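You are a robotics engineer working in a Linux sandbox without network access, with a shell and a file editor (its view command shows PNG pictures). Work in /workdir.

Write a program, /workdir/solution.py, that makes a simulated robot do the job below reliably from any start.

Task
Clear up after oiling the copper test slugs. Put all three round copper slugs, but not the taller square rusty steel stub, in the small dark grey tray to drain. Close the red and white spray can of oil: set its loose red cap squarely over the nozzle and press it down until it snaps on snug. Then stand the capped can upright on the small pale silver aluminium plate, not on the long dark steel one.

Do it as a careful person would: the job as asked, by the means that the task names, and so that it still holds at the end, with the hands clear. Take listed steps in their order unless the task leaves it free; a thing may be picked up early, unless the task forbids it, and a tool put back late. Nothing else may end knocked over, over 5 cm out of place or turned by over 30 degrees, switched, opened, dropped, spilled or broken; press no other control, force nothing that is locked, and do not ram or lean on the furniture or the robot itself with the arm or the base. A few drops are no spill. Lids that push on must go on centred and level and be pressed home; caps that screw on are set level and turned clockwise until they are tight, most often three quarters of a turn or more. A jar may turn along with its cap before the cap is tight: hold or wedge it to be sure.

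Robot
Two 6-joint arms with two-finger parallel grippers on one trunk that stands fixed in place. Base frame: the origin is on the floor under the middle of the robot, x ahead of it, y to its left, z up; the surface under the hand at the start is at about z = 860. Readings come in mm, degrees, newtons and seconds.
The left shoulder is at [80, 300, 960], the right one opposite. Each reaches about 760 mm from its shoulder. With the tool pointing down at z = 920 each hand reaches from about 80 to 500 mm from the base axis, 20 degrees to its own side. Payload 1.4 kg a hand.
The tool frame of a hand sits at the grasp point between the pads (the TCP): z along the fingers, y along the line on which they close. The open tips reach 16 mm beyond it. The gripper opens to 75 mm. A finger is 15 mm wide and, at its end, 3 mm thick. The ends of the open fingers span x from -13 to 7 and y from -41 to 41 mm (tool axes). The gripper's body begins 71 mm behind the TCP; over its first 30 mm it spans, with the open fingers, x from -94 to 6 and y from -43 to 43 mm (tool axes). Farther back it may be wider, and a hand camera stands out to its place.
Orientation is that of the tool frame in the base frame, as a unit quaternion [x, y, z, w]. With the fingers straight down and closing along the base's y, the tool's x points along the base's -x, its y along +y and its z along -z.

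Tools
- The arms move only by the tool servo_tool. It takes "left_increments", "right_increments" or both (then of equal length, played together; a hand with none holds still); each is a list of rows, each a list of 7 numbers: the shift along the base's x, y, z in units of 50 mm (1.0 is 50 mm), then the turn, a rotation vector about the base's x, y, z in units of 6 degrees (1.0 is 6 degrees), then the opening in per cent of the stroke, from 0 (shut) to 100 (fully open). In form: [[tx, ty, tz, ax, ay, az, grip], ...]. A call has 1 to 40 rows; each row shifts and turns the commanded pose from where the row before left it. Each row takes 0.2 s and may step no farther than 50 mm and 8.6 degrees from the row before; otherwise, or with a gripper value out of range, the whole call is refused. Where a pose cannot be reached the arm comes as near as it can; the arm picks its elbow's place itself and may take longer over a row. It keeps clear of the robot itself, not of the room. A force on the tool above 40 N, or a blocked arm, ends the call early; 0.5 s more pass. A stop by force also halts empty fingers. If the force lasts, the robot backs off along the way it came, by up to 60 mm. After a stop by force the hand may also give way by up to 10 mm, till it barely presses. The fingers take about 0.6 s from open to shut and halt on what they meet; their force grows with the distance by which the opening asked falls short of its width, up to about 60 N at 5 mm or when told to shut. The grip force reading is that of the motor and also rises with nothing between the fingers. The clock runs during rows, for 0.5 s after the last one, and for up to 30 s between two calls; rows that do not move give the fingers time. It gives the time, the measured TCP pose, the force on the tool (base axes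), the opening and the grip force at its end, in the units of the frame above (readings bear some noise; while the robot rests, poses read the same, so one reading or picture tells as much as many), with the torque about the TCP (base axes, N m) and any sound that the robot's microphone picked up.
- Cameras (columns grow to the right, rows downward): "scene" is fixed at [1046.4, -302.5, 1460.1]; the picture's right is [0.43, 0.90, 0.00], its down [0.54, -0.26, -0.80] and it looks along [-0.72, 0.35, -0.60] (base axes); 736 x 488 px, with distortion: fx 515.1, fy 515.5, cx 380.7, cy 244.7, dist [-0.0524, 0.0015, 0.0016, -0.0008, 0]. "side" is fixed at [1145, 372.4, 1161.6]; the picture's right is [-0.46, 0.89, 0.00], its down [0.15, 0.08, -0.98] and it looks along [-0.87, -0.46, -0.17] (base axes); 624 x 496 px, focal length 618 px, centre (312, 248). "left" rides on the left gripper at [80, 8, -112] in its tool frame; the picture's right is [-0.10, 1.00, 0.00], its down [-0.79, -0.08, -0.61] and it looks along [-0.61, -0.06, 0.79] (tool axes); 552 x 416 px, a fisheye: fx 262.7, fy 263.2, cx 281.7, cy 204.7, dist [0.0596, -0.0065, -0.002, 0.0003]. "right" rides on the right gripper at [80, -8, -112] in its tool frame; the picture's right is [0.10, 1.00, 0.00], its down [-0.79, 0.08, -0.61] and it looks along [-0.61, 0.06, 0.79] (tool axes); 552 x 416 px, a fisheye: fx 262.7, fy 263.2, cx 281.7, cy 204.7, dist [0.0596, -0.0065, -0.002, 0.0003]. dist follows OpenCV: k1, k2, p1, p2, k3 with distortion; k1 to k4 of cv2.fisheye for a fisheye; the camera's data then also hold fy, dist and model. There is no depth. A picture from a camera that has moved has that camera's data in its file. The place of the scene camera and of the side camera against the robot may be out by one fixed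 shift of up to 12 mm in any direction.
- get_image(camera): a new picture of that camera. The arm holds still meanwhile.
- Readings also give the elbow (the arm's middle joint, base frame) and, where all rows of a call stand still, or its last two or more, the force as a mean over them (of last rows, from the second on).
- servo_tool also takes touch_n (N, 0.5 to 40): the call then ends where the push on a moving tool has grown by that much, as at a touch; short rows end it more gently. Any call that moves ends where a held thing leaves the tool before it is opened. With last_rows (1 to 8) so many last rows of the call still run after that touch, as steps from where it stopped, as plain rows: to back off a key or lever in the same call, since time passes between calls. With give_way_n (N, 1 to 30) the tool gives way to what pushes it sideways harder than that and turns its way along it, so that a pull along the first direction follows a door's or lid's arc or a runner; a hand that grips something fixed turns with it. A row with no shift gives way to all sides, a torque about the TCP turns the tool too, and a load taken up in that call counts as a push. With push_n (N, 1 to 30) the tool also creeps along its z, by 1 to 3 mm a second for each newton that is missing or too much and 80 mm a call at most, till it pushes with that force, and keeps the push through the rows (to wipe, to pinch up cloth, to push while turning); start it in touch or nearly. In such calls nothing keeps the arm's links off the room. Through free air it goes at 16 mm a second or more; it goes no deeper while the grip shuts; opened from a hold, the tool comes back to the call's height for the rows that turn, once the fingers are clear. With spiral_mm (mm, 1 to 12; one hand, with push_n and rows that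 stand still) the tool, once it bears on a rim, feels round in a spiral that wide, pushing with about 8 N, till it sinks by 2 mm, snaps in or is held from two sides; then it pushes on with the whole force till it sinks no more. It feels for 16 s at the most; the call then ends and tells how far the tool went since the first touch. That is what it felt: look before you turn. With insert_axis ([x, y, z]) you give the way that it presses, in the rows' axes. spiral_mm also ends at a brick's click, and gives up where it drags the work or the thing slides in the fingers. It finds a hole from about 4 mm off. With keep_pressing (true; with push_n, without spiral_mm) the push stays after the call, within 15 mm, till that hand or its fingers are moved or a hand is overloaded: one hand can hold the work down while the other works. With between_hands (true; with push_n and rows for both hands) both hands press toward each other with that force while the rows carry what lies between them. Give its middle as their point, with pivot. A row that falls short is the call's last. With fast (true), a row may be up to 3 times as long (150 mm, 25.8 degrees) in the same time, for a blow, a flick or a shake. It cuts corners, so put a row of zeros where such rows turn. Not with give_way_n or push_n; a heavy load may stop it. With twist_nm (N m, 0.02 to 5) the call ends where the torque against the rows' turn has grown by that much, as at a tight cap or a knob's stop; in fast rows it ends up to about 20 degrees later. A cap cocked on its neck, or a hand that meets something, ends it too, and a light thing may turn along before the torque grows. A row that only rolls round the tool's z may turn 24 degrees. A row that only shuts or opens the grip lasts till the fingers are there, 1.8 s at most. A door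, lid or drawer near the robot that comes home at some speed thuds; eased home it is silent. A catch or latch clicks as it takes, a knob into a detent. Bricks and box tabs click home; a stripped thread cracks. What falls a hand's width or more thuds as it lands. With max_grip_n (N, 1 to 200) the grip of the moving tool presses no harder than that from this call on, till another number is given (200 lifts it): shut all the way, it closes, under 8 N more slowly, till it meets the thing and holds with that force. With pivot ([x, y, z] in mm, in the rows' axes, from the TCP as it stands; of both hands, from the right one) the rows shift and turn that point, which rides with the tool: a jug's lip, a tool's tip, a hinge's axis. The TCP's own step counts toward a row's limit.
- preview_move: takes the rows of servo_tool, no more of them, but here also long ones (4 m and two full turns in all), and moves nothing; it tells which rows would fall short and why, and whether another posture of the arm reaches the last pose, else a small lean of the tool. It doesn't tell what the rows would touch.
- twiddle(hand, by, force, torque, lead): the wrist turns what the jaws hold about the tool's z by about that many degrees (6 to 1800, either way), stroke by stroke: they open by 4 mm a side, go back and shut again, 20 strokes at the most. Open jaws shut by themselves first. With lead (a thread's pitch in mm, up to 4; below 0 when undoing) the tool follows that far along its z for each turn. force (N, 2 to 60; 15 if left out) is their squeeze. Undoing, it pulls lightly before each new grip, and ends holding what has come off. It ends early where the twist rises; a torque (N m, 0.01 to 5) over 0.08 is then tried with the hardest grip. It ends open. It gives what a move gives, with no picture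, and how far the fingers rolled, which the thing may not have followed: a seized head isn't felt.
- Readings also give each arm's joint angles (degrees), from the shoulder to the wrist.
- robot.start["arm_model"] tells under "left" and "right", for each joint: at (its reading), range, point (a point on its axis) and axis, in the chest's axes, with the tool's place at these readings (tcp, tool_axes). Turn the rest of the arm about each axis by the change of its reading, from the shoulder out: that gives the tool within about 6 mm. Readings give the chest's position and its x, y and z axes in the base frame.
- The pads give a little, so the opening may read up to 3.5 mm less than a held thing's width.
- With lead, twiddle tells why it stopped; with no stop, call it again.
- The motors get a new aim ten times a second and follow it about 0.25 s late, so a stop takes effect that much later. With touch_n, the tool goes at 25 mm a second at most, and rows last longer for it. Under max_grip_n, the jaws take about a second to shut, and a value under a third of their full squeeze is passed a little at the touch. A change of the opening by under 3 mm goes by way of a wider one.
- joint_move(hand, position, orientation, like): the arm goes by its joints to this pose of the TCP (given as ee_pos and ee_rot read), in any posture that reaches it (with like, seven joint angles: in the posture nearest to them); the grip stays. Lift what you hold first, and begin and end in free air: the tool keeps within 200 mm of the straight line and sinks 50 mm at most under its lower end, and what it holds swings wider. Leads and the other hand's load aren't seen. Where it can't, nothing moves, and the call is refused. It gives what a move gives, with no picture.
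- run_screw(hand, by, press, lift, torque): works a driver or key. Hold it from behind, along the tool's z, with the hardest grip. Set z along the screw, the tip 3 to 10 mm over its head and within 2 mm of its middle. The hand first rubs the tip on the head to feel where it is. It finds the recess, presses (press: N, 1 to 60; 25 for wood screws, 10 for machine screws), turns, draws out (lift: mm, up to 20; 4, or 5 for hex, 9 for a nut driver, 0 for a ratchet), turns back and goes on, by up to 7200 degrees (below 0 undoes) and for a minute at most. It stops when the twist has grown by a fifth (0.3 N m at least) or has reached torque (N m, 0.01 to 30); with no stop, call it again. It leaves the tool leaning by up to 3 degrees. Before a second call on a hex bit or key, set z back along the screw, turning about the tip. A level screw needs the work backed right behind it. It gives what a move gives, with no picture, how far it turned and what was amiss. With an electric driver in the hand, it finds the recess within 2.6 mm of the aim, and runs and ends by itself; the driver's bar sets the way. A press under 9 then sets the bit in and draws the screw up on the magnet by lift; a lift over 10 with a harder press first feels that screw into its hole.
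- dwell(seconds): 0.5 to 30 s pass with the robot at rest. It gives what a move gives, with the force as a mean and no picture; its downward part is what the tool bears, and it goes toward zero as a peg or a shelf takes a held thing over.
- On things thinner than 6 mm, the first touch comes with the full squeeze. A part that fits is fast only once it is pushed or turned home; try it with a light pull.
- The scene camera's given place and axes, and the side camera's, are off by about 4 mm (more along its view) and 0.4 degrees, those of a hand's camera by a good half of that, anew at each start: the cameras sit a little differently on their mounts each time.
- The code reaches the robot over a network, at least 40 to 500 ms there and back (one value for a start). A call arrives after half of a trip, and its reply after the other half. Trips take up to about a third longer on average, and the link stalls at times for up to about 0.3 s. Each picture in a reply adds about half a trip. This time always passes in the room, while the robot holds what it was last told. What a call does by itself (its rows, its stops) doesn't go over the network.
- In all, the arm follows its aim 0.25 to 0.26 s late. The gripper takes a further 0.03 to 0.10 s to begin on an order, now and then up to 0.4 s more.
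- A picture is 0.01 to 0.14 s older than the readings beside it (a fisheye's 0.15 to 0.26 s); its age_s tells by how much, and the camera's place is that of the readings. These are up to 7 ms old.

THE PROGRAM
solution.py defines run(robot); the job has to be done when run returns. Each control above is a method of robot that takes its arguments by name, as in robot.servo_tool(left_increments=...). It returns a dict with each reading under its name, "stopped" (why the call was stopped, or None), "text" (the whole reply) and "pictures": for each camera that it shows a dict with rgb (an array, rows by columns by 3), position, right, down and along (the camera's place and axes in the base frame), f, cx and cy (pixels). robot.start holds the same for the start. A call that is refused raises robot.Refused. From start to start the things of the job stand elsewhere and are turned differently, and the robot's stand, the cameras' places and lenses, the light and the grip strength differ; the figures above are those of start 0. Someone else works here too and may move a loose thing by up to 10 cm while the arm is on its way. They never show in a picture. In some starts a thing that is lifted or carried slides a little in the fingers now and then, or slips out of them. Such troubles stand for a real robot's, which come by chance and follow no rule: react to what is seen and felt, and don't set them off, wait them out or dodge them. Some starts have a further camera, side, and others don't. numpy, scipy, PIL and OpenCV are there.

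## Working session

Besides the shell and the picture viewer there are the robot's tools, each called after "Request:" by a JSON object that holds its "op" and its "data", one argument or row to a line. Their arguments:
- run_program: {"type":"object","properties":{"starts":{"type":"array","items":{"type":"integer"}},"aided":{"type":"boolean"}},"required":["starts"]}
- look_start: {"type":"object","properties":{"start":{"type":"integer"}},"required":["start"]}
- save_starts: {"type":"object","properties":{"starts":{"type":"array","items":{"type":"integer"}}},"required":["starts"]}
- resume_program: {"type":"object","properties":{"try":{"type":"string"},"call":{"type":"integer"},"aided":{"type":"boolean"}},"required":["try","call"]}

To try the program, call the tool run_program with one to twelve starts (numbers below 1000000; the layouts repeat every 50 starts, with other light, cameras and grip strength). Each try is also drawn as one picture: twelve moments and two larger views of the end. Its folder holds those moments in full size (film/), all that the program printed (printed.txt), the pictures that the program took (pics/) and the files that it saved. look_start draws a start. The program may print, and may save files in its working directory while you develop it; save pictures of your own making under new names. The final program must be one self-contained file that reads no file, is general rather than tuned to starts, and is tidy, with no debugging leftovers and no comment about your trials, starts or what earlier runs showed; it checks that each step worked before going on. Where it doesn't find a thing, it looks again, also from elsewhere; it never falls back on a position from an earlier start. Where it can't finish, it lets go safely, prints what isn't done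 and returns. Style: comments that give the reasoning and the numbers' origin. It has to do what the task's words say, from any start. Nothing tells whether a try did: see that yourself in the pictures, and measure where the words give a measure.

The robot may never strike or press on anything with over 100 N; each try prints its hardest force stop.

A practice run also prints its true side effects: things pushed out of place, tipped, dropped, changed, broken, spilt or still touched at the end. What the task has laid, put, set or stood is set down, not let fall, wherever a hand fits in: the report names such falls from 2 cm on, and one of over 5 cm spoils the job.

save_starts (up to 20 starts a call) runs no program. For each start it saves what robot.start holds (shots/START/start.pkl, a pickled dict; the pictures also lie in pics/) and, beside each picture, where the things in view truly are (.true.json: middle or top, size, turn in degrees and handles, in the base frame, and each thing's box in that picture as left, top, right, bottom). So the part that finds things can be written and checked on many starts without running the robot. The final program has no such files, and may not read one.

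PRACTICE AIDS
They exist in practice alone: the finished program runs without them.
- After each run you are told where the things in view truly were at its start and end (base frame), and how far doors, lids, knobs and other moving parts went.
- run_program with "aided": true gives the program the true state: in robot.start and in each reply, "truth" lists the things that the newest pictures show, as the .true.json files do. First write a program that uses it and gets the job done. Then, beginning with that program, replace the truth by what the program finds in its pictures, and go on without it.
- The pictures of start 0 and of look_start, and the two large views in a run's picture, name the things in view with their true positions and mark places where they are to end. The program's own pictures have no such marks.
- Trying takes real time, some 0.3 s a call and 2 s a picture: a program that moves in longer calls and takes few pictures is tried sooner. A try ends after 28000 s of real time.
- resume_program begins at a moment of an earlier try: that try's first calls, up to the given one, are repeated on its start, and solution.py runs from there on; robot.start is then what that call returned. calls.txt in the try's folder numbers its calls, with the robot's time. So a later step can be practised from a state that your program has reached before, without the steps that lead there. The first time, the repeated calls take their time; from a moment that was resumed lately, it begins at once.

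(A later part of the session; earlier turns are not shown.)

```bash
cd /workdir/dev; cat src/1_geometry.py src/2_arm.py
```

```text
"""Clear up after oiling: the slugs go into the tray, the cap onto the can, the can onto the plate.

Three facts about the robot shape this program:

* A hand is truly some degrees and up to 15 mm away from where it is read.  So every
  picture is fitted to models of the things, and one Kalman filter corrects the hands,
  the fixed cameras and the things together (Scene).
* With the fingers straight down the arms reach neither the top of the can nor the far
  half of the bench.  So the hands lean forward, and a search chooses the arm, lean and
  heading that keep the hand, its camera and the wrist clear of everything (Planner).
* The joints are soft, the wrist most of all.  So a weight is carried, and the cap is
  pressed, by commanding each joint ahead by its torque over its stiffness (Arm).

Units: mm, degrees, N.  Poses are 4 x 4 matrices in the base frame.
"""
import copy
import itertools
from collections import namedtuple
from functools import partial

import cv2
import numpy as np
from numpy.linalg import inv, norm
from scipy.spatial.transform import Rotation

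# ---------------------------------------------------------------- poses

BENCH = 860.0  # height of the bench top, from the task
X, Y, Z = np.eye(3)


def shift(offset):
    offset = np.asarray(offset, float)
    pose = np.tile(np.eye(4), offset.shape[:-1] + (1, 1))
    pose[..., :3, 3] = offset
    return pose


def turn(rotvec):
    rotvec = np.asarray(rotvec, float)
    pose = np.tile(np.eye(4), rotvec.shape[:-1] + (1, 1))
    matrices = Rotation.from_rotvec(rotvec.reshape(-1, 3), degrees=True).as_matrix()
    pose[..., :3, :3] = matrices.reshape(rotvec.shape[:-1] + (3, 3))
    return pose


def about(axis, degrees):
    return turn(np.multiply.outer(degrees, axis))


def place(pose):
    return pose[..., :3, 3]


def apply(pose, points):
    return points @ np.swapaxes(pose[..., :3, :3], -1, -2) + place(pose)[..., None, :]


def moved(pose, step):
    """The pose shifted by step[:3] and turned about its own origin by step[3:] (base axes)."""
    step = np.asarray(step, float)
    return shift(place(pose) + step[..., :3]) @ turn(step[..., 3:]) @ shift(-place(pose)) @ pose


def difference(start, end):
    """The step for which moved(start, step) is end."""
    rotation = Rotation.from_matrix(end[..., :3, :3] @ np.swapaxes(start[..., :3, :3], -1, -2))
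    return np.concatenate([place(end) - place(start), rotation.as_rotvec(degrees=True)], -1)


def tool_pose(point, heading, lean):
    """Jaws closing level; the fingers lean from straight down toward the heading."""
    return shift(point) @ about(Z, heading) @ about(Y, 180 - np.asarray(lean, float))


def heading_of(pose):
    return bearing(pose[..., :3, 1]) - 90


def bearing(way):
    return np.degrees(np.arctan2(way[..., 1], way[..., 0]))


def tilt_of(pose):
    return np.degrees(np.arccos(np.clip(pose[..., 2, 2], -1, 1)))


def grid(*axes):
    return np.stack(np.meshgrid(*axes, indexing="ij"), -1).reshape(-1, len(axes)).astype(float)


def ramp(value, zero, one):
    return np.clip((value - zero) / (one - zero), 0, 1)


# ---------------------------------------------------------------- the things


def lathe(*profile):
    """Points on the rings (radius, height) of a round thing."""
    angle = np.radians(np.arange(0, 360, 5))
    return np.concatenate([np.c_[r * np.cos(angle), r * np.sin(angle), 0 * angle + z]
                           for r, z in profile])


def rounded(radius, foot, top, fillet):
    """A cylinder with a rounded top edge."""
    return lathe((radius, foot), *[(radius - fillet + fillet * np.cos(a),
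                                    top - fillet + fillet * np.sin(a))
                                   for a in np.radians([0, 22, 45, 68, 90])])


def block(corner, *levels):
    """Points on the round-cornered rectangles (length, width, height) of a square thing."""
    angle = np.radians(np.arange(7.5, 360, 15))
    way = np.c_[np.cos(angle), np.sin(angle)]
    return np.concatenate([np.c_[np.sign(way) * (np.array([a, b]) / 2 - corner) + corner * way,
                                 0 * angle + z] for a, b, z in levels])


class Shape:
    """A model with its origin under its middle.  Parts are (look, points of a convex hull)."""

    def __init__(self, size, parts, weight=0.0, wall=0.0):
        self.radius = size[0] / 2 if len(size) == 2 else None  # None for square things
        self.half = np.array([size[0], size[-2], size[-1]]) / 2
        self.height, self.parts, self.weight, self.wall = size[-1], parts, weight, wall
        # Points all over the surface, 5 to 7 mm apart, for masks and for clearances.
        counts = np.ceil(self.half / 3.5).astype(int) + 1
        points = grid(*[np.linspace(-h, h, n) for h, n in zip(self.half, counts)])
        points[:, 2] += self.half[2]
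        reach = np.maximum(norm(points[:, :2], axis=1, keepdims=True), 1e-9)
        if self.radius:
            points[:, :2] *= np.minimum(1, self.radius / reach)
        self.skin = points[np.abs(self.distance(points)) < 1]

    def distance(self, points):
        """Signed distance to the solid; for a tray, to its walls."""
        if self.radius:
            side = np.hypot(points[..., 0], points[..., 1]) - self.radius
        else:
            a, b = np.abs(points[..., 0]) - self.half[0], np.abs(points[..., 1]) - self.half[1]
            side = np.hypot(np.maximum(a, 0), np.maximum(b, 0)) + np.minimum(np.maximum(a, b), 0)
        if self.wall:
            side = np.maximum(side, -side - self.wall)
        end = np.abs(points[..., 2] - self.half[2]) - self.half[2]
        return (np.hypot(np.maximum(side, 0), np.maximum(end, 0))
                + np.minimum(np.maximum(side, end), 0))


def slug_shape(diameter, height):
    # Solid copper weighs 8.96 g/ccm; the edges are rounded by about 2 mm.
    weight = np.pi * diameter ** 2 / 4 * height * 8.96e-6 * 9.81
    return Shape((diameter, height), [("copper", rounded(diameter / 2 - 0.3, 0.8, height, 2))],
                 weight)


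# Sizes as measured on the things.  The two small slugs are 30 and 34 mm tall, which the
# fixed cameras can hardly tell apart, so one model serves for both.
TALL_SLUG, SMALL_SLUG = slug_shape(34, 58), slug_shape(29, 32)
LABEL_FOOT, LABEL_TOP = 4.0, 126.5  # the can's label; a red band runs round its lowest 13 mm
CAP_SEAT = 130.0  # height of the cap's rim on the can when it is home
LABEL = ("label", lathe((32.5, LABEL_FOOT), (32.5, LABEL_TOP)))
CAP = Shape((66, 46), [("red", rounded(32.5, 0, 45.5, 5))], 0.2)
CAN = Shape((66, 162), [LABEL], 2.5)
CAPPED_CAN = Shape((66, 176), [LABEL, ("red", CAP.parts[0][1] + CAP_SEAT * Z)], 2.7)
STUB = Shape((32, 32, 112), [("rust", block(1, (31.5, 31.5, 0), (31.5, 31.5, 112))),
                             ("steel", block(1, (31.5, 31.5, 112)))])
# The tray's rim is a light line, so its inner edge is the one that shows all the way round.
TRAY = Shape((160, 120, 35), [("tray", block(8, (153, 113, 35))),
                              ("tray", block(8, (152, 112, 0), (153, 113, 35)))], wall=5)
PLATE = Shape((150, 100, 4), [("plate", block(0.1, (150, 100, 0), (150, 100, 4)))])
TRAY_FLOOR = 4.0


class Body:
    """Anything whose pose is estimated.  A held thing's pose is kept relative to the hand."""

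    def __init__(self, name, pose=None):
        self.name, self.local, self.holder = name, pose, None

    @property
    def pose(self):
        return self.local if self.holder is None else self.holder.pose @ self.local

    @pose.setter
    def pose(self, pose):
        self.local = pose if self.holder is None else inv(self.holder.pose) @ pose


class Thing(Body):
    def __init__(self, name, shape):
        super().__init__(name)
        self.shape = shape
        self.doubted = False  # the newest pictures show its place, but not the thing

    @property
    def known(self):
        return self.local is not None

    @property
    def middle(self):
        return place(self.pose) + self.shape.half[2] * self.pose[:3, 2]

    @property
    def lying(self):
        return 45 < tilt_of(self.pose) < 135

    @property
    def rest_height(self):
        """Height of its middle over what it rests on."""
        return self.shape.radius if self.lying else self.shape.half[2]

    @property
    def levelling(self):
        """The least turn after which it rests flat."""
        axis = self.pose[:3, 2]
        flat = axis * ([1, 1, 0] if self.lying else Z)
        return turn(Rotation.align_vectors(flat, axis)[0].as_rotvec(degrees=True))

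    def at(self, pose):
        """A copy that stands elsewhere."""
        other = copy.copy(self)
        other.holder, other.local = None, pose
        return other

    def distance(self, points):
        return self.shape.distance((points - place(self.pose)) @ self.pose[:3, :3])

    def covers(self, point, margin):
        """Whether a point lies over this square thing, at least margin inside its edge."""
        local = (point - place(self.pose)) @ self.pose[:3, :3]
        return np.all(np.abs(local[..., :2]) < self.shape.half[:2] - margin, -1)

    def spheres(self):
        return apply(self.pose, self.shape.skin), np.full(len(self.shape.skin), 4.0)


# ---------------------------------------------------------------- the arms

# The chain as robot.start["arm_model"] gives it, with angles counted from a straight, upright
# arm: base yaw, shoulder, elbow, wrist pitch, wrist yaw, roll.
SHOULDER_OUT, UPPER_ARM, FOREARM, WRIST = 20.0, 264.0, 252.2, 74.0
WRIST_TO_TCP = np.array([44.0, 0.0, 166.5])
JOINT_AXES = np.array([Z, Y, Y, Y, X, Z])
# The joints' ranges less 4 degrees.  The elbow stays bent, as a straight one jerks.
JOINT_LOW = np.array([-140, -84, 14, -70, -84, -114])
JOINT_HIGH = np.array([140, 114, 157, 98, 84, 114])
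STIFFNESS = np.array([80, 80, 80, 10, 10, 10])  # N m/rad: read force against joint lag
FULL_OPENING = 75.0

# A finger as the hand camera shows it: tool z, x of its far edge, thickness.  The near edge
# runs straight along x = 7.
FINGER = np.array([[15, -6, 3], [12, -8.3, 3], [0, -17.5, 5], [-10, -23.5, 7.2], [-20, -30, 10.8],
                   [-30, -36.5, 14.8], [-50, -55, 23.3], [-71, -85, 24]])[::-1]


def finger_spheres():
    """Spheres (x, y, z, r) that fill one finger out to its back; its pad lies at y = 0."""
    spheres, z = [], 12.5
    while z > -72:
        far, thickness = (np.interp(z, FINGER[:, 0], FINGER[:, i]) for i in (1, 2))
        r = max(thickness / 2, 3.5)
        count = int((7 - far - 2 * r) / (2 * r)) + 2
        spheres += [(x, thickness - r, z, r) for x in np.linspace(7 - r, far + r, count)]
        z -= 1.5 * r
    return np.array(spheres)


def rod(start, end, radius, count):
    return np.c_[np.linspace(start, end, count), np.full(count, radius)]


FINGER_SPHERES = finger_spheres()
# The gripper's body as the task gives it, and the motor behind it as the pictures show it.
BODY_SPHERES = np.vstack([np.c_[grid(np.linspace(-80, -8, 4), np.linspace(-32, 32, 4), [-87]),
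                                np.full(16, 18)], rod([-44, 0, -120], [-44, 0, -166], 32, 3)])
# Upper arm, forearm and wrist link, each in the frame of the joint before it.
LINK_SPHERES = {1: rod(0 * Z, UPPER_ARM * Z, 50, 8), 2: rod(-25 * X, FOREARM * Z, 42, 9),
                3: np.vstack([rod(0 * Z, WRIST * Z, 38, 3), rod([-40, 0, WRIST], [-72, 0, WRIST], 40, 2)])}


class Setback(Exception):
    """A step went wrong, so that the job has to be looked at afresh."""


class Arm(Body):
    """One arm.  Its pose is the estimate of where the tool truly is."""

    def __init__(self, robot, name):
        super().__init__(name)
        self.robot, self.side = robot, 1 if name == "left" else -1
        self.base = np.array([60.0, 300.0 * self.side, 960.0])
        self.reply = robot.start
        self.reading = self.command = self.aim = self.pose = self.read_pose()
        self.seen_from = self.reading  # the reading at the last picture
        self.mount = inv(self.reading) @ camera_pose(robot.start["pictures"][name])
        self.grip = min(self.opening / FULL_OPENING * 100, 100.0)
        self.push = 0.0  # the upward force that the command is ahead by
        self.trim = np.zeros(3)  # offset of the command that makes up for friction
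        # At rest the hand is high up, out of the other's way, and its camera faces the work.
        self.rest = tool_pose([310, 275 * self.side, 1120], -30 * self.side, 40)
        self.held = None
        self.sounds = []

    def read_pose(self):
        rotation = Rotation.from_quat(self.reply[self.name + "_ee_rot"])
        return shift(self.reply[self.name + "_ee_pos"]) @ turn(rotation.as_rotvec(degrees=True))

    @property
    def opening(self):
        return self.reply[self.name + "_opening"]

    # ---- kinematics

    def joints(self, poses):
        """Joint angles for tool poses, and how many degrees they stay inside their ranges."""
        wrist = place(poses) - poses[..., :3, :3] @ WRIST_TO_TCP - self.base
        yaw = np.arctan2(wrist[..., 1], wrist[..., 0])
        axes = about(Z, -np.degrees(yaw)) @ poses
        pitch = np.arctan2(axes[..., 0, 2], axes[..., 2, 2]) % (2 * np.pi)
        out = np.hypot(wrist[..., 0], wrist[..., 1]) - SHOULDER_OUT - WRIST * np.sin(pitch)
        up = wrist[..., 2] - WRIST * np.cos(pitch)
        cosine = (out ** 2 + up ** 2 - UPPER_ARM ** 2 - FOREARM ** 2) / (2 * UPPER_ARM * FOREARM)
        elbow = np.arccos(np.clip(cosine, -1, 1))
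        shoulder = np.arctan2(out, up) - np.arctan2(FOREARM * np.sin(elbow),
                                                    UPPER_ARM + FOREARM * np.cos(elbow))
        angles = np.degrees(np.stack([yaw, shoulder, elbow, pitch - shoulder - elbow,
                                      -np.arcsin(np.clip(axes[..., 1, 2], -1, 1)),
                                      np.arctan2(axes[..., 1, 0], axes[..., 1, 1])], -1))
        return angles, np.minimum(angles - JOINT_LOW, JOINT_HIGH - angles).min(-1)

    def slack(self, poses):
        """The room that the joints have at true tool poses; a degree counts as 2 mm."""
        return 2 * self.joints(self.to_reading(poses))[1]

    def frames(self, angles):
        """The frames of the six joints, and last that of the tool."""
        offsets = [self.base, SHOULDER_OUT * X, UPPER_ARM * Z, FOREARM * Z, WRIST * Z, 0 * Z]
        frames = [np.eye(4)]
        for i, offset in enumerate(offsets):
            frames.append(frames[-1] @ shift(offset) @ about(JOINT_AXES[i], angles[..., i]))
        return frames[1:] + [frames[-1] @ shift(WRIST_TO_TCP)]

    def pushing(self, poses, force):
        """The commands under which the tool stays at the poses and pushes upward with the force.

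        Merely aiming lower would bend the soft wrist alone, and so shove the tool forward.
        """
        angles = self.joints(poses)[0]
        *joints, tool = self.frames(angles)
        levers = np.stack([np.cross(frame[..., :3, :3] @ axis, place(tool) - place(frame))[..., 2]
                           for frame, axis in zip(joints, JOINT_AXES)], -1) / 1000
        return poses @ inv(tool) @ self.frames(angles + np.degrees(levers * force / STIFFNESS))[-1]

    def finger_spheres(self, poses, opening):
        one = FINGER_SPHERES[:, :3] + opening / 2 * Y
        return apply(poses, np.vstack([one, one * [1, -1, 1]])), np.tile(FINGER_SPHERES[:, 3], 2)

    def other_spheres(self, poses, camera=True):
        """The gripper's body, the links and the hand camera: a 22 mm cube on a rod."""
        hand = BODY_SPHERES
        if camera:
            middle = place(self.mount) - 10 * self.mount[:3, 2]
            hand = np.vstack([hand, rod([-15, 0, -128], middle, 7, 8), [*middle, 14]])
        frames = self.frames(self.joints(poses)[0])
        groups = [(poses, hand)] + [(frames[i], link) for i, link in LINK_SPHERES.items()]
        return (np.concatenate([apply(frame, group[:, :3]) for frame, group in groups], -2),
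                np.concatenate([group[:, 3] for _, group in groups]))

    # ---- motion

    def to_reading(self, poses):
        """What the arm will read when the tool is truly at these poses."""
        return poses @ (inv(self.pose) @ self.reading)

    def doubt(self, poses):
        """By how many mm the error at these true poses may differ from that at the last picture.

        It changes with the posture: across the bench by 10 mm as a rule, and by 20 mm at most.
        """
        steps = difference(self.seen_from, self.to_reading(poses))
        return np.minimum(norm(steps[..., :3], axis=-1) + 4 * norm(steps[..., 3:], axis=-1), 400) / 20

    def note(self, reply):
        """Follow the readings.  Their error arises mostly in the wrist, so it rides with the tool."""
        self.reply = reply
        reading = self.read_pose()
        self.pose, self.reading = reading @ inv(self.reading) @ self.pose, reading
        if reply.get("heard"):
            self.sounds.append(str(reply["heard"]))

    def send(self, commands, rest):
        """Play command poses, one a row, and then some rows at rest."""
        rows, last = [], self.command
        for command in commands:
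            step = difference(last, command)
            # A row may step 50 mm and 8.6 degrees, given in units of 50 mm and 6 degrees.
            count = int(max(norm(step[:3]) / 48, norm(step[3:]) / 8)) + 1
            rows += [[*(step[:3] / 50 / count), *(step[3:] / 6 / count), self.grip]] * count
            last = command
        rows += [[0.0] * 6 + [self.grip]] * rest
        for first in range(0, len(rows), 40):
            part = [[float(value) for value in row] for row in rows[first:first + 40]]
            self.note(self.robot.servo_tool(**{self.name + "_increments": part}))
            if self.reply["stopped"]:
                # After a stop the robot takes the measured pose as its command.
                self.command = self.aim = self.reading
                self.push, self.trim = 0.0, np.zeros(3)
                raise Setback(self.reply["stopped"])
        self.command = last
        if self.held and self.grip == 0 and self.opening < 10 and commands:
            raise Setback(f"the {self.held.name} is no longer in the hand")

    def go(self, poses, speed=150.0, push=None, rest=1):
        """Take the true tool through the poses in straight lines, easing in and out.

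        The upward push changes evenly on the way to the one given.
        """
        aims, knots = [self.aim, *self.to_reading(np.reshape(poses, (-1, 4, 4)))], [0.0]
        steps = [difference(a, b) for a, b in zip(aims, aims[1:])]
        push = self.push if push is None else push
        for step in steps:  # a degree counts as 5 mm, the way that the wrist goes with it
            knots.append(knots[-1] + max(norm(step[:3]), 5 * norm(step[3:]), 1e-6))
        if knots[-1] > 100:  # a trim holds only near where it was found
            self.trim[:2] = 0
        # Rows last 0.2 s; easing makes the fastest of them 1.5 times the mean.
        count = int(max(1.5 * knots[-1] / (0.2 * speed), abs(push - self.push) / 1.5)) + 1
        commands, aim = [], self.aim
        for share in np.arange(1, count + 1) / count:
            way = knots[-1] * share ** 2 * (3 - 2 * share)
            i = min(np.searchsorted(knots, way), len(steps)) - 1
            before, aim = aim, moved(aims[i], steps[i] * (way - knots[i]) / (knots[i + 1] - knots[i]))
            # Friction leaves a rising tool about 8 mm low.
            self.trim[2] = np.clip(self.trim[2] + (aim - before)[2, 3], 0, 8)
            commands.append(shift(self.trim) @ self.pushing(aim, self.push + share * (push - self.push)))
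        self.send(commands, rest)
        self.aim, self.push = aims[-1], push

    @property
    def target(self):
        """The true pose that the arm was last sent to."""
        return self.aim @ inv(self.reading) @ self.pose

    def centre(self, tolerance=1.0):
        """Work off the level part of the lag that friction leaves.

        The height is left alone: the shoulder sticks and slips by about 6 mm either way.
        """
        for _ in range(3):
            lag = (place(self.aim) - place(self.reading)) * [1, 1, 0]
            if norm(lag) < tolerance:
                break
            self.trim = np.clip(self.trim + 0.8 * lag, -8, 8)
            self.go(self.target)

    def set_opening(self, width):
        self.grip = float(np.clip(width / FULL_OPENING * 100, 0, 100))
        self.send([], 5)

    def heard(self, word):
        return any(word in sound for sound in self.sounds)
```

```bash
cd /workdir/dev; cat src/3_view.py src/4_scene.py
```

```text
# ---------------------------------------------------------------- pictures

# For each look: the plane in which its outline shows, the step there that counts as a clear
# edge, and whether the thing may be lighter or darker than what is behind it.
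EDGES = {"copper": ("orange", 12, False), "red": ("red", 20, False), "tray": ("dark", 7, False),
         "rust": ("dark", 7, True), "steel": ("dark", 7, True), "plate": ("dark", 5, True), "label": ("dark", 5, True)}
# The colours on the can's near side, and their heights, for the label and for the cap.
CAN_MARKS = {"label": [("red", [10]), ("label", [70, 120])], "red": [("red", [140, 165])]}
Outline = namedtuple("Outline", "look points normals marks")


def camera_pose(picture):
    pose = shift(picture["position"])
    axes = np.array([picture["right"], picture["down"], picture["along"]]).T
    pose[:3, :3] = Rotation.from_matrix(axes).as_matrix()
    return pose


def sample(plane, pixels):
    """The plane's values at the pixels.  OpenCV takes these as an image of limited size."""
    count = pixels.size // 2
    flat = np.zeros((count // 512 + 1, 512, 2), np.float32)
    flat.reshape(-1, 2)[:count] = pixels.reshape(-1, 2)
    values = cv2.remap(plane, flat, None, cv2.INTER_LINEAR, borderMode=cv2.BORDER_REPLICATE)
    return values.reshape(-1, *plane.shape[2:])[:count].reshape(pixels.shape[:-1] + plane.shape[2:])


class View:
    """A picture, and the body (a hand or a fixed camera) that it was taken from."""

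    def __init__(self, picture, body, mount):
        self.body, self.mount = body, mount
        self.focal = np.array([picture["f"], picture.get("fy", picture["f"])])
        self.centre = np.array([picture["cx"], picture["cy"]])
        self.fisheye = picture.get("model") == "fisheye"
        self.lens = np.r_[picture.get("dist", []), np.zeros(5)]
        self.rgb = picture["rgb"]
        self.height, self.width = self.rgb.shape[:2]
        self.slopes, self.depths = {}, {}
        self.read_colours()

    def read_colours(self):
        rgb = cv2.GaussianBlur(self.rgb.astype(np.float32), (0, 0), 0.7)
        # The bench is grey: its median colour gives the white balance and the light level.
        pixels = self.project(grid(np.arange(450, 800, 10), np.arange(-400, 400, 10), [BENCH]))
        pixels = np.unique(pixels[self.inside(pixels)] // 4, axis=0) * 4 + 2
        bench = 1 + (sample(rgb, pixels) if len(pixels) > 50 else rgb[::8, ::8].reshape(-1, 3))
        colourful = np.ptp(bench, axis=1) / bench.max(1)  # leave out what stands on it
        bench = bench[colourful <= max(0.3, np.percentile(colourful, 10))]
        bench = bench[bench.mean(1) >= np.percentile(bench.mean(1), 30)]
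        r, g, b = cv2.split(rgb / np.median(bench / bench.mean(1, keepdims=True), 0))
        light = (r + g + b) / 3 / np.median(bench.mean(1))
        self.planes = {"orange": r - b, "red": r - g, "dark": -60 * np.log(g + 15)}
        # Measured ranges of warmth and hue: copper 0.27 to 0.53 and 0.25 to 0.35, the cap over
        # 0.5 and about 0, rust 0.15 to 0.3 and 0.3 to 0.4.  Tray and plate are grey; the tray has
        # under 0.9 of the bench's light, the aluminium 1.0 to 1.5, the steel plate about 0.75.
        warmth, hue = (r - b) / (r + 10), (g - b) / (np.abs(r - b) + 3)
        brown, grey = ramp(hue, 0.12, 0.2) * ramp(hue, 0.52, 0.42), ramp(warmth, 0.2, 0.08)
        self.colours = {
            "copper": ramp(warmth, 0.2, 0.34) * brown,
            "red": ramp(warmth, 0.2, 0.45) * ramp(hue, 0.2, 0.1),
            "rust": 0.4 + 0.6 * ramp(warmth, 0.08, 0.18) * ramp(warmth, 0.42, 0.32) * brown,
            "label": ramp(warmth, 0.4, 0.2) * ramp(light, 0.25, 0.5),
            "steel": np.ones_like(grey),  # the stub's sawn top mirrors whatever is above it
            "tray": grey * ramp(light, 1.3, 0.85),
            "plate": grey * ramp(light, 0.65, 0.95)}

    @property
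    def pose(self):
        return self.body.pose @ self.mount

    def project(self, points, pose=None):
        pose = self.pose if pose is None else pose
        x, y, z = np.moveaxis((points - place(pose)[..., None, :]) @ pose[..., :3, :3], -1, 0)
        k = self.lens
        if self.fisheye:
            across = np.hypot(x, y) + 1e-9
            angle = np.minimum(np.arctan2(across, z), 1.6)
            a2 = angle * angle
            gain = angle * (1 + a2 * (k[0] + a2 * (k[1] + a2 * (k[2] + a2 * k[3])))) / across
            u, v = x * gain, y * gain
        else:
            x, y = x / np.maximum(z, 1), y / np.maximum(z, 1)
            r2 = np.minimum(x * x + y * y, 2)
            gain = 1 + r2 * (k[0] + r2 * (k[1] + r2 * k[4]))
            u = x * gain + 2 * k[2] * x * y + k[3] * (r2 + 2 * x * x)
            v = y * gain + 2 * k[3] * x * y + k[2] * (r2 + 2 * y * y)
        return np.stack([u, v], -1) * self.focal + self.centre

    def inside(self, pixels):
        u, v = pixels[..., 0], pixels[..., 1]
        inside = (u > 3) & (v > 3) & (u < self.width - 4) & (v < self.height - 4)
        if self.fisheye:  # its picture is black beyond about 1.1 focal lengths
            inside &= np.hypot(u - self.centre[0], v - self.centre[1]) < 1.08 * self.focal[0]
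        return inside

    def shade(self, name, points, radii):
        """Note how far away a solid is in each pixel that it covers, at half resolution."""
        ranges = norm(points - place(self.pose), axis=1)
        pixels = np.clip(self.project(points) / 2, -999, 999).round().astype(int)
        sizes = np.ceil(self.focal[0] / 2 * radii / np.maximum(ranges, radii)).astype(int)
        ahead = (points - place(self.pose)) @ self.pose[:3, 2] > 0
        depth = np.full(((self.height + 1) // 2, (self.width + 1) // 2), np.inf, np.float32)
        for i in np.argsort(-ranges):
            if ahead[i]:
                cv2.circle(depth, tuple(pixels[i].tolist()), int(sizes[i]), float(ranges[i]), -1)
        self.depths[name] = depth

    def depth_without(self, thing):
        return np.minimum.reduce([d for name, d in self.depths.items() if name != thing.name])

    def visible(self, points, pixels, depth):
        u, v = (np.clip(pixels[..., i] / 2, 0, depth.shape[1 - i] - 1).astype(int) for i in (0, 1))
        return self.inside(pixels) & (norm(points - place(self.pose), axis=-1) < depth[v, u] + 5)

    def outlines(self, thing, most):
        """For each part: points along its outline, their outward normals in the picture,
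        and (look, points) that ought to show that look's colour."""
        eye, pose, outlines = place(self.pose), thing.pose, []
        for look, hull in thing.shape.parts:
            hull = apply(pose, hull)
            middle = hull.mean(0)
            axes = np.linalg.svd((middle - eye)[None])[2]  # along and across the line of sight
            rays = (hull - eye) @ axes.T
            flat = 1000 * rays[:, 1:] / np.maximum(np.abs(rays[:, :1]), 1)
            corners = hull[cv2.convexHull(flat.astype(np.float32), returnPoints=False)[:, 0]]
            corners = np.vstack([corners, corners[:1]])
            rays = (corners - eye) / norm(corners - eye, axis=1, keepdims=True)
            way = np.r_[0, np.cumsum(norm(np.diff(rays, axis=0), axis=1))] * self.focal[0]
            stops = np.linspace(0, way[-1], int(np.clip(way[-1] / 4, 20, most)), endpoint=False)
            stops = (stops + np.array([[-0.7], [0], [0.7]])) % way[-1]
            points = np.stack([np.interp(stops, way, corners[:, i]) for i in range(3)], -1)
            marks = [(look, np.vstack([middle + (points[1, ::3] - middle) * k for k in (0.4, 0.8)]))]
            if thing.shape is TRAY and not outlines:
                marks = []  # through its opening the slugs may show
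            if thing.shape in (CAN, CAPPED_CAN):
                # Of the label's top edge and of the cap's rim only the near halves show.
                local, toward = apply(inv(pose), points), apply(inv(pose), eye[None])[0] * [1, 1, 0]
                toward /= norm(toward)
                hidden = ((local[1, :, 2] > LABEL_TOP - 0.01) & (local[1, :, 2] < CAP_SEAT + 0.01)
                          & (local[1] @ toward < 0))
                local[:, hidden] -= 2 * (local[:, hidden] @ toward)[..., None] * toward
                points = apply(pose, local)
                front = lathe((32.5, 0))[::2]
                front = front[front @ toward > 18]
                marks = [(kind, apply(pose, np.vstack([front + height * Z for height in heights])))
                         for kind, heights in CAN_MARKS[look]]
            before, pixels, after = self.project(points)
            normals = (after - before)[:, ::-1] * [1, -1]
            normals /= norm(normals, axis=1, keepdims=True) + 1e-9
            normals *= np.sign(np.sum(normals * (pixels - self.project(middle[None]))))
            outlines.append(Outline(look, points[1], normals, marks))
        return outlines

    def edge_strength(self, outline, pixels, blur):
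        """From 0 to 1: whether an edge of the right kind and direction runs through the pixels."""
        plane, clear, either_way = EDGES[outline.look]
        if (plane, blur) not in self.slopes:
            smooth = cv2.GaussianBlur(self.planes[plane], (0, 0), blur)
            slope = np.dstack([cv2.Sobel(smooth, -1, 1, 0), cv2.Sobel(smooth, -1, 0, 1)]) / 8
            self.slopes[plane, blur] = slope * (2.5 * blur + 1)  # scaled to the step's height
        slope = sample(self.slopes[plane, blur], pixels)
        across = -np.sum(slope * outline.normals, -1)
        along = np.sum(slope * outline.normals[:, ::-1] * [1, -1], -1)
        step = np.maximum((np.abs(across) if either_way else across) - 1.5 * np.abs(along), 0)
        return step / (step + 0.5 * clear)

    def likeness(self, thing, offsets, blur, depth):
        """For the thing shifted by each offset: how well it matches, and how much of it shows."""
        strengths, shown, colours = [], [], []
        for outline in self.outlines(thing, 40):
            points = outline.points + offsets[:, None]
            pixels = self.project(points)
            shown.append(self.visible(points, pixels, depth))
            strengths.append(self.edge_strength(outline, pixels, blur) * shown[-1])
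            for look, marks in outline.marks:
                points = marks + offsets[:, None]
                pixels = self.project(points)
                seen = self.visible(points, pixels, depth)
                fits = sample(self.colours[look], pixels) * seen
                colours.append((fits.sum(1) + 0.8) / (seen.sum(1) + 1))  # 0.8 where none shows
        shown = np.hstack(shown).mean(1)
        return np.hstack(strengths).mean(1) / (shown + 1e-6) * np.prod(colours, 0), shown

    def find_edges(self, thing, reach):
        """Outline points, the pixels that each moves across the outline per mm of shift,
        and how many pixels outward the edge in the picture lies."""
        depth, found = self.depth_without(thing), []
        offsets = np.arange(-reach, reach + 0.1, 0.25)
        for outline in self.outlines(thing, 120):
            plane, clear, either_way = EDGES[outline.look]
            points, normals = outline.points, outline.normals
            pixels = self.project(points)
            lines = pixels[:, None] + offsets[:, None] * normals[:, None]
            # Five lines side by side quieten the grain.
            steps = 0
            for aside in np.arange(-2, 3)[:, None, None] * normals[:, ::-1] * [1, -1]:
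                inner, outer = (sample(self.planes[plane],
                                       lines + (aside + k * normals)[:, None]) for k in (-1, 1))
                steps = steps + (inner - outer) / 5
            steps = np.abs(steps) if either_way else steps
            peaks = np.zeros_like(steps)
            peaks[:, 1:-1] = steps[:, 1:-1] * (steps[:, 1:-1] >= np.maximum(steps[:, :-2], steps[:, 2:]))
            best = np.argmax(peaks * np.exp(-(offsets / reach) ** 2), 1)
            good = self.visible(points, pixels, depth) & (peaks[np.arange(len(best)), best] > 0.4 * clear)
            gains = np.stack([np.sum((self.project(points + axis) - pixels) * normals, 1)
                              for axis in (X, Y, Z)], 1)
            found.append((points[good], gains[good], offsets[best][good]))
        return found

    def bench_edge(self, nearest):
        """The x of the bench's front edge: the first long, straight step in brightness before the
        nearest thing.  If none shows, the edge is taken to lie right at that thing."""
        xs = np.arange(nearest, nearest - 150, -2.0)
        points = grid(xs, np.arange(-600, 600, 10), [BENCH]).reshape(len(xs), -1, 3)
        seen = self.visible(points, self.project(points), np.minimum.reduce([*self.depths.values()]))
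        near, far = (sample(self.planes["dark"], self.project(points + k * X)) for k in (-3, 3))
        # Out of 8, the edge scores about 6, and stains and shadows stay under 2.
        steps = np.sum(np.minimum(np.abs(near - far), 8) * seen, 1) / (seen.sum(1) + 5)
        return xs[np.argmax(steps > 3.5)]

    def finger_offset(self, arm):
        """How far along the tool's y the open fingers lie from where the camera's data put them."""
        z = np.linspace(-22, 4, 14)
        shifts = grid(np.arange(-8, 8.1, 1), np.arange(-7, 7.1, 0.25), [0])
        steps = 0
        for side in (-1, 1):  # the pads' far edges stand dark against what lies beyond
            edge = np.c_[np.interp(z, FINGER[:, 0], FINGER[:, 1]), 0 * z + side * arm.opening / 2, z]
            inner, outer = (sample(self.planes["dark"], self.project(
                edge + shifts[:, None] + k * side * Y, self.mount)) for k in (0.8, -0.8))
            steps = steps + np.tanh((inner - outer) / 40).mean(1)
        return shifts[np.argmax(steps), 1]


# ---------------------------------------------------------------- what is where

WORK_LOW, WORK_HIGH = np.array([280.0, -500.0]), np.array([830.0, 480.0])  # what a hand can reach
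FOUND, SURE = 0.27, 0.5  # likeness from which a thing counts as seen, and as needing no search
STANDING = np.array([1, 1, 0, 0, 0, 1.0])  # a thing on the bench can only slide and turn


def resting_poses(shape, fallen):
    """The ways in which a thing can rest with its middle over the origin."""
    if shape.radius is None:
        yaws = np.arange(0, 90, 15) if shape is STUB else np.arange(0, 180, 7.5)
        return about(Z, yaws)
    lying = shift(shape.radius * Z) @ about(Y, 90) @ shift(-shape.half[2] * Z)
    yaws = np.arange(0, 180 if shape in (TALL_SLUG, SMALL_SLUG) else 360, 15)
    return [np.eye(4), *(about(Z, yaws) @ lying if fallen else [])]


class Scene:
    """Estimates of the hands, the fixed cameras and the things, with their joint covariance."""

    def __init__(self, robot):
        self.robot, self.random = robot, np.random.default_rng(0)
        self.arms = [Arm(robot, "left"), Arm(robot, "right")]
        self.cameras = {name: Body(name, camera_pose(picture))
                        for name, picture in robot.start["pictures"].items()
                        if name not in ("left", "right")}
        self.slugs = [Thing("tall slug", TALL_SLUG), Thing("first small slug", SMALL_SLUG),
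                      Thing("second small slug", SMALL_SLUG)]
        self.cap, self.can, self.stub = Thing("cap", CAP), Thing("can", CAN), Thing("stub", STUB)
        self.tray, self.plate = Thing("tray", TRAY), Thing("plate", PLATE)
        # The most striking come first, so that they mask the others in a search.
        self.things = [self.can, self.cap, *self.slugs, self.tray, self.stub, self.plate]
        self.edge = None  # x of the bench's front edge
        bodies = [*self.arms, *self.cameras.values(), *self.things]
        self.slot = {body.name: slice(6 * i, 6 * i + 6) for i, body in enumerate(bodies)}
        self.covariance = np.zeros((6 * len(bodies),) * 2)
        # The errors that the task states for the hands and for the fixed cameras.
        for arm in self.arms:
            self.loosen(arm, [5, 5, 5, 3, 3, 3])
        for camera in self.cameras.values():
            self.loosen(camera, [6, 6, 6, 0.35, 0.35, 0.35])
        # The cap leaves the jaws only 4 mm a side, so a hand camera's sideways error counts.
        for arm in self.arms:
            view = View(robot.start["pictures"][arm.name], arm, arm.mount)
            arm.mount = shift(-view.finger_offset(arm) * Y) @ arm.mount

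    def loosen(self, body, spread, anew=False):
        slot = self.slot[body.name]
        if anew:
            self.covariance[slot, :] = self.covariance[:, slot] = 0
        self.covariance[slot, slot] += np.diag(np.square(spread))

    def known(self):
        return [thing for thing in self.things if thing.known]

    def standing(self):
        return [thing for thing in self.known() if thing.holder is None]

    def floor(self, point):
        """The height of what a thing rests on at a point."""
        for support, height in ((self.tray, TRAY_FLOOR), (self.plate, PLATE.height)):
            if support.known and support.covers(point, 0):
                return BENCH + height
        return BENCH

    # ---- taking and fitting pictures

    def picture(self, name):
        picture = self.robot.get_image(camera=name)["pictures"][name]
        if name in self.cameras:
            return View(picture, self.cameras[name], np.eye(4))
        arm = next(arm for arm in self.arms if arm.name == name)
        # The reading's error changes with the posture, and a little with any move or load.
        doubt = arm.doubt(arm.pose)
        self.loosen(arm, np.repeat([0.7 + doubt / 2.5, 0.25 + doubt / 17], 3))
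        arm.seen_from = arm.reading
        return View(picture, arm, arm.mount)

    def shade(self, view):
        view.depths = {}
        for thing in self.known():
            if thing is not self.plate:
                view.shade(thing.name, *thing.spheres())
        for arm in self.arms:
            own = view.body is arm
            spheres = [arm.finger_spheres(arm.pose, arm.opening), arm.other_spheres(arm.pose, not own)]
            points, radii = (np.concatenate(part) for part in zip(*spheres))
            view.shade(arm.name, points, radii + (0 if own else 5))

    def align(self, view):
        """Bring a picture within a pixel or two, by trying poses as its covariance allows."""
        slot = self.slot[view.body.name]
        spread, best = self.covariance[slot, slot] + np.diag([2, 2, 2, 0.03, 0.03, 0.03]), np.zeros(6)
        outlines = []
        self.shade(view)
        for thing in self.standing():
            depth = view.depth_without(thing)
            for outline in view.outlines(thing, 40):
                seen = view.visible(outline.points, view.project(outline.points), depth)
                if seen.any():
                    outlines.append(outline._replace(points=outline.points[seen],
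                                                     normals=outline.normals[seen]))
        for scale, blur in ((1.5, 3), (0.5, 2), (0.2, 1)):
            steps = best + scale * self.random.multivariate_normal(np.zeros(6), spread, 1000)
            steps[0] = best
            poses = moved(view.body.pose, steps) @ view.mount
            scores = -0.5 * np.sum(steps @ inv(spread) * steps, 1)
            for outline in outlines:
                scores += view.edge_strength(outline, view.project(outline.points, poses), blur).sum(1)
            best = steps[np.argmax(scores)]
        view.body.pose = moved(view.body.pose, best)
        return best

    def fit(self, views, total):
        """An iterated Kalman update from the edges in the pictures.

        total is the step by which the estimates have left their priors already.
        """
        bodies = [*self.arms, *self.cameras.values(), *self.known()]
        things = [thing for thing in self.known() if not thing.doubted]
        size = len(self.covariance)
        for reach in (6, 4, 3, 2, 2):
            rows, misses, groups = [np.zeros((0, size))], [np.zeros(0)], []
            for view, thing in itertools.product(views, things):
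                for points, gains, offsets in view.find_edges(thing, reach):
                    row = np.zeros((len(points), size))
                    for body, sign in ((thing, 1), (thing.holder, 1), (view.body, -1)):
                        if body is not None:
                            lever = np.radians(np.cross(points - place(body.pose), gains))
                            row[:, self.slot[body.name]] += sign * np.hstack([gains, lever])
                    groups += [len(rows)] * len(points)
                    rows.append(row)
                    misses.append(offsets)
            rows, misses = np.vstack(rows), np.concatenate(misses)
            # Blur and shading move a whole outline in or out by about 0.4 pixel: one more
            # unknown for each outline.
            members = np.equal.outer(groups, np.unique(groups)).astype(float)
            rows = np.hstack([rows, members])
            prior = np.zeros((rows.shape[1],) * 2)
            prior[:size, :size] = self.covariance
            prior[size:, size:] = 0.4 ** 2 * np.eye(members.shape[1])
            done = np.r_[total, np.zeros(members.shape[1])]
            step = np.zeros(len(done))
            for _ in range(5):
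                # Neighbouring points err alike, so each counts as if good to 1.3 pixels only;
                # points far off the rest count less still.
                weights = 1 / (1 + ((misses - rows @ step) / (reach / 3)) ** 2) / 1.3 ** 2
                posterior = prior @ inv(np.eye(len(done)) + (rows.T * weights) @ rows @ prior)
                step = posterior @ (rows.T * weights) @ (misses + rows @ done) - done
            for body in bodies:
                body.pose = moved(body.pose, step[self.slot[body.name]])
            total = total + step[:size]
        posterior = posterior[:size, :size]
        self.covariance = (posterior + posterior.T) / 2

    # ---- searching

    def likeness(self, thing, views, depths, offsets, blur):
        """A match from 0 to 1 over all views, marked down where little of the thing shows."""
        sums = np.zeros((2, len(offsets)))
        for view, depth in zip(views, depths):
            match, shown = view.likeness(thing, offsets, blur + (view.body in self.arms), depth)
            sums += [match * shown, shown]
        return sums[0] / np.maximum(sums[1] + 0.05, 0.6), sums[1]

    def check(self, thing, views):
        depths = [view.depth_without(thing) for view in views]
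        match, shown = self.likeness(thing, views, depths, np.zeros((1, 3)), 1)
        return match[0], shown[0]

    def search(self, thing, views, low, high, fallen=False):
        """The best match for the thing with its middle between two corners: (likeness, pose)."""
        depths = [view.depth_without(thing) for view in views]
        others = [other for other in self.standing() if other not in (thing, self.plate)]
        spacing = 6 if thing in (self.tray, self.plate) else 4
        low, high = np.maximum(low, WORK_LOW), np.minimum(high, WORK_HIGH)
        spots = grid(np.arange(low[0], high[0], spacing), np.arange(low[1], high[1], spacing), [BENCH])
        # Skip the places that are taken, and those where no view shows the thing's colour.
        for other in others:
            spots = spots[other.distance(spots + 15 * Z) > min(thing.shape.half[:2]) - 6]
        look = thing.shape.parts[0][0]
        marks = spots + min(thing.shape.half[2], 20) * Z
        fits = np.zeros(len(spots), bool)
        for view in views:
            colour = cv2.dilate(view.colours["red" if look == "label" else look],
                                np.ones((5, 5) if look != "label" else (25, 25)))
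            pixels = view.project(marks)
            fits |= view.inside(pixels) & (sample(colour, pixels) > 0.5)
        spots = spots[fits]
        # An outline hardly changes within a tile, so it is worked out once and shifted.
        tile = 70 if any(view.body in self.arms for view in views) else 160
        tiles = (spots[:, 0] // tile * 100 + spots[:, 1] // tile)
        candidates = []
        for key in np.unique(tiles):
            group = spots[tiles == key]
            middle = group.mean(0)
            for rest in resting_poses(thing.shape, fallen):
                trial = thing.at(shift(middle) @ rest)
                matches = self.likeness(trial, views, depths, group - middle, 2)[0]
                candidates.append((matches.max(), shift(group[np.argmax(matches)]) @ rest))
        best = (0.0, None)
        offsets = grid(np.linspace(-1, 1, 9), np.linspace(-1, 1, 9), [0]) * spacing
        for _, pose in sorted(candidates, key=lambda candidate: -candidate[0])[:6]:
            if thing.shape.radius:
                pose = shift((self.floor(place(pose)) - BENCH) * Z) @ pose
            round_and_upright = thing.shape.radius and tilt_of(pose) < 45
            for yaw in [0] if round_and_upright else [-5, -2.5, 0, 2.5, 5]:
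                trial = thing.at(moved(pose, [0, 0, 0, 0, 0, yaw]))
                matches = self.likeness(trial, views, depths, offsets, 1)[0]
                if matches.max() > best[0]:
                    best = (matches.max(), shift(offsets[np.argmax(matches)]) @ trial.pose)
        return best

    def search_hand(self, thing, views):
        """The best match for a held thing that may have slid or turned between the pads."""
        depths = [view.depth_without(thing) for view in views]
        hand, slides = thing.holder.pose, np.arange(-30, 31, 1.5)
        offsets = grid(slides, [0], slides) @ hand[:3, :3].T
        best = (0.0, None)
        for angle in np.arange(-30, 31, 5):
            trial = thing.at(hand @ about(Y, angle) @ thing.local)
            # The farther it is supposed to have gone, the better the match has to be.
            matches = (self.likeness(trial, views, depths, offsets, 1)[0]
                       * (1 - 0.01 * norm(offsets, axis=1) - 0.005 * abs(angle)))
            if matches.max() > best[0]:
                best = (matches.max(), shift(offsets[np.argmax(matches)]) @ trial.pose)
        return best

    def recognise(self, thing, views, everywhere, least=FOUND):
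        """Check that a thing is where it was, or else find it again."""
        match, shown = self.check(thing, views) if thing.known else (0.0, 1.0)
        if match > SURE or shown < 0.5:  # of a hidden thing there is nothing new to learn
            thing.doubted = thing.doubted and match <= SURE
            return
        if thing.holder:
            better, pose = self.search_hand(thing, views)
        elif thing.known and not (everywhere and (thing.doubted or match < FOUND)):
            # Someone may have moved it by 100 mm.
            better, pose = self.search(thing, views, thing.middle[:2] - 120, thing.middle[:2] + 120)
        else:
            better, pose = self.search(thing, views, WORK_LOW, WORK_HIGH, fallen=thing.known)
        # For a held thing the jaws vouch; it lies in their shadow and often matches poorly.
        thing.doubted = max(match, better) < least and not thing.holder
        if better > max(least, match + 0.12):
            if thing.holder:
                thing.pose = pose
                self.loosen(thing, [4] * 6, anew=True)
            else:
                self.put(thing, pose, 10)
            for view in views:
                self.shade(view)

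    def update(self, views, everywhere):
        total = np.zeros(len(self.covariance))
        for view in views:
            total[self.slot[view.body.name]] = self.align(view)
        for view in views:
            self.shade(view)
        for thing in self.things if everywhere else self.known():
            self.recognise(thing, views, everywhere)
        self.fit(views, total)

    def look(self, arm):
        """Correct the estimates from the scene camera and from this hand's camera."""
        for thing in self.known():  # a held thing may slide, and any other be nudged
            self.loosen(thing, [1.5] * 6 if thing.holder else 0.3 * STANDING)
        self.update([self.picture("scene"), self.picture(arm.name)], False)

    def survey(self):
        """Look for everything, everywhere, with every camera."""
        views = [self.picture(name) for name in ("scene", *{*self.cameras} - {"scene"}, "left", "right")]
        if not self.known():
            # The coloured things are plain in one picture, and bring the others into register.
            self.shade(views[0])
            for thing in (self.can, self.cap, *self.slugs):
                self.recognise(thing, views[:1], True, least=SURE)
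        for _ in range(2):
            self.update(views, True)
        if self.edge is None and self.known():
            self.edge = views[0].bench_edge(min(thing.middle[0] for thing in self.known()) - 10)

    # ---- taking hold and letting go

    def put(self, thing, pose, spread):
        """Take a thing as resting at a pose, and forget where it was."""
        thing.holder, thing.doubted = None, False
        thing.pose = pose
        self.loosen(thing, STANDING * [spread, spread, 0, 0, 0, 5], anew=True)

    def attach(self, thing, arm):
        """The closed jaws have centred the thing between them."""
        across = arm.pose[:3, 1]
        pose = shift((place(arm.pose) - thing.middle) @ across * across) @ thing.pose
        thing.holder, arm.held = arm, thing
        thing.pose = pose
        self.loosen(thing, [1.5] * 6, anew=True)

    def detach(self, arm):
        """The thing has come to rest straight below where it was held."""
        thing, arm.held = arm.held, None
        middle = [*thing.middle[:2], self.floor(thing.middle) + thing.rest_height]
        self.put(thing, shift(middle) @ thing.levelling @ shift(-thing.middle) @ thing.pose, 3)
```

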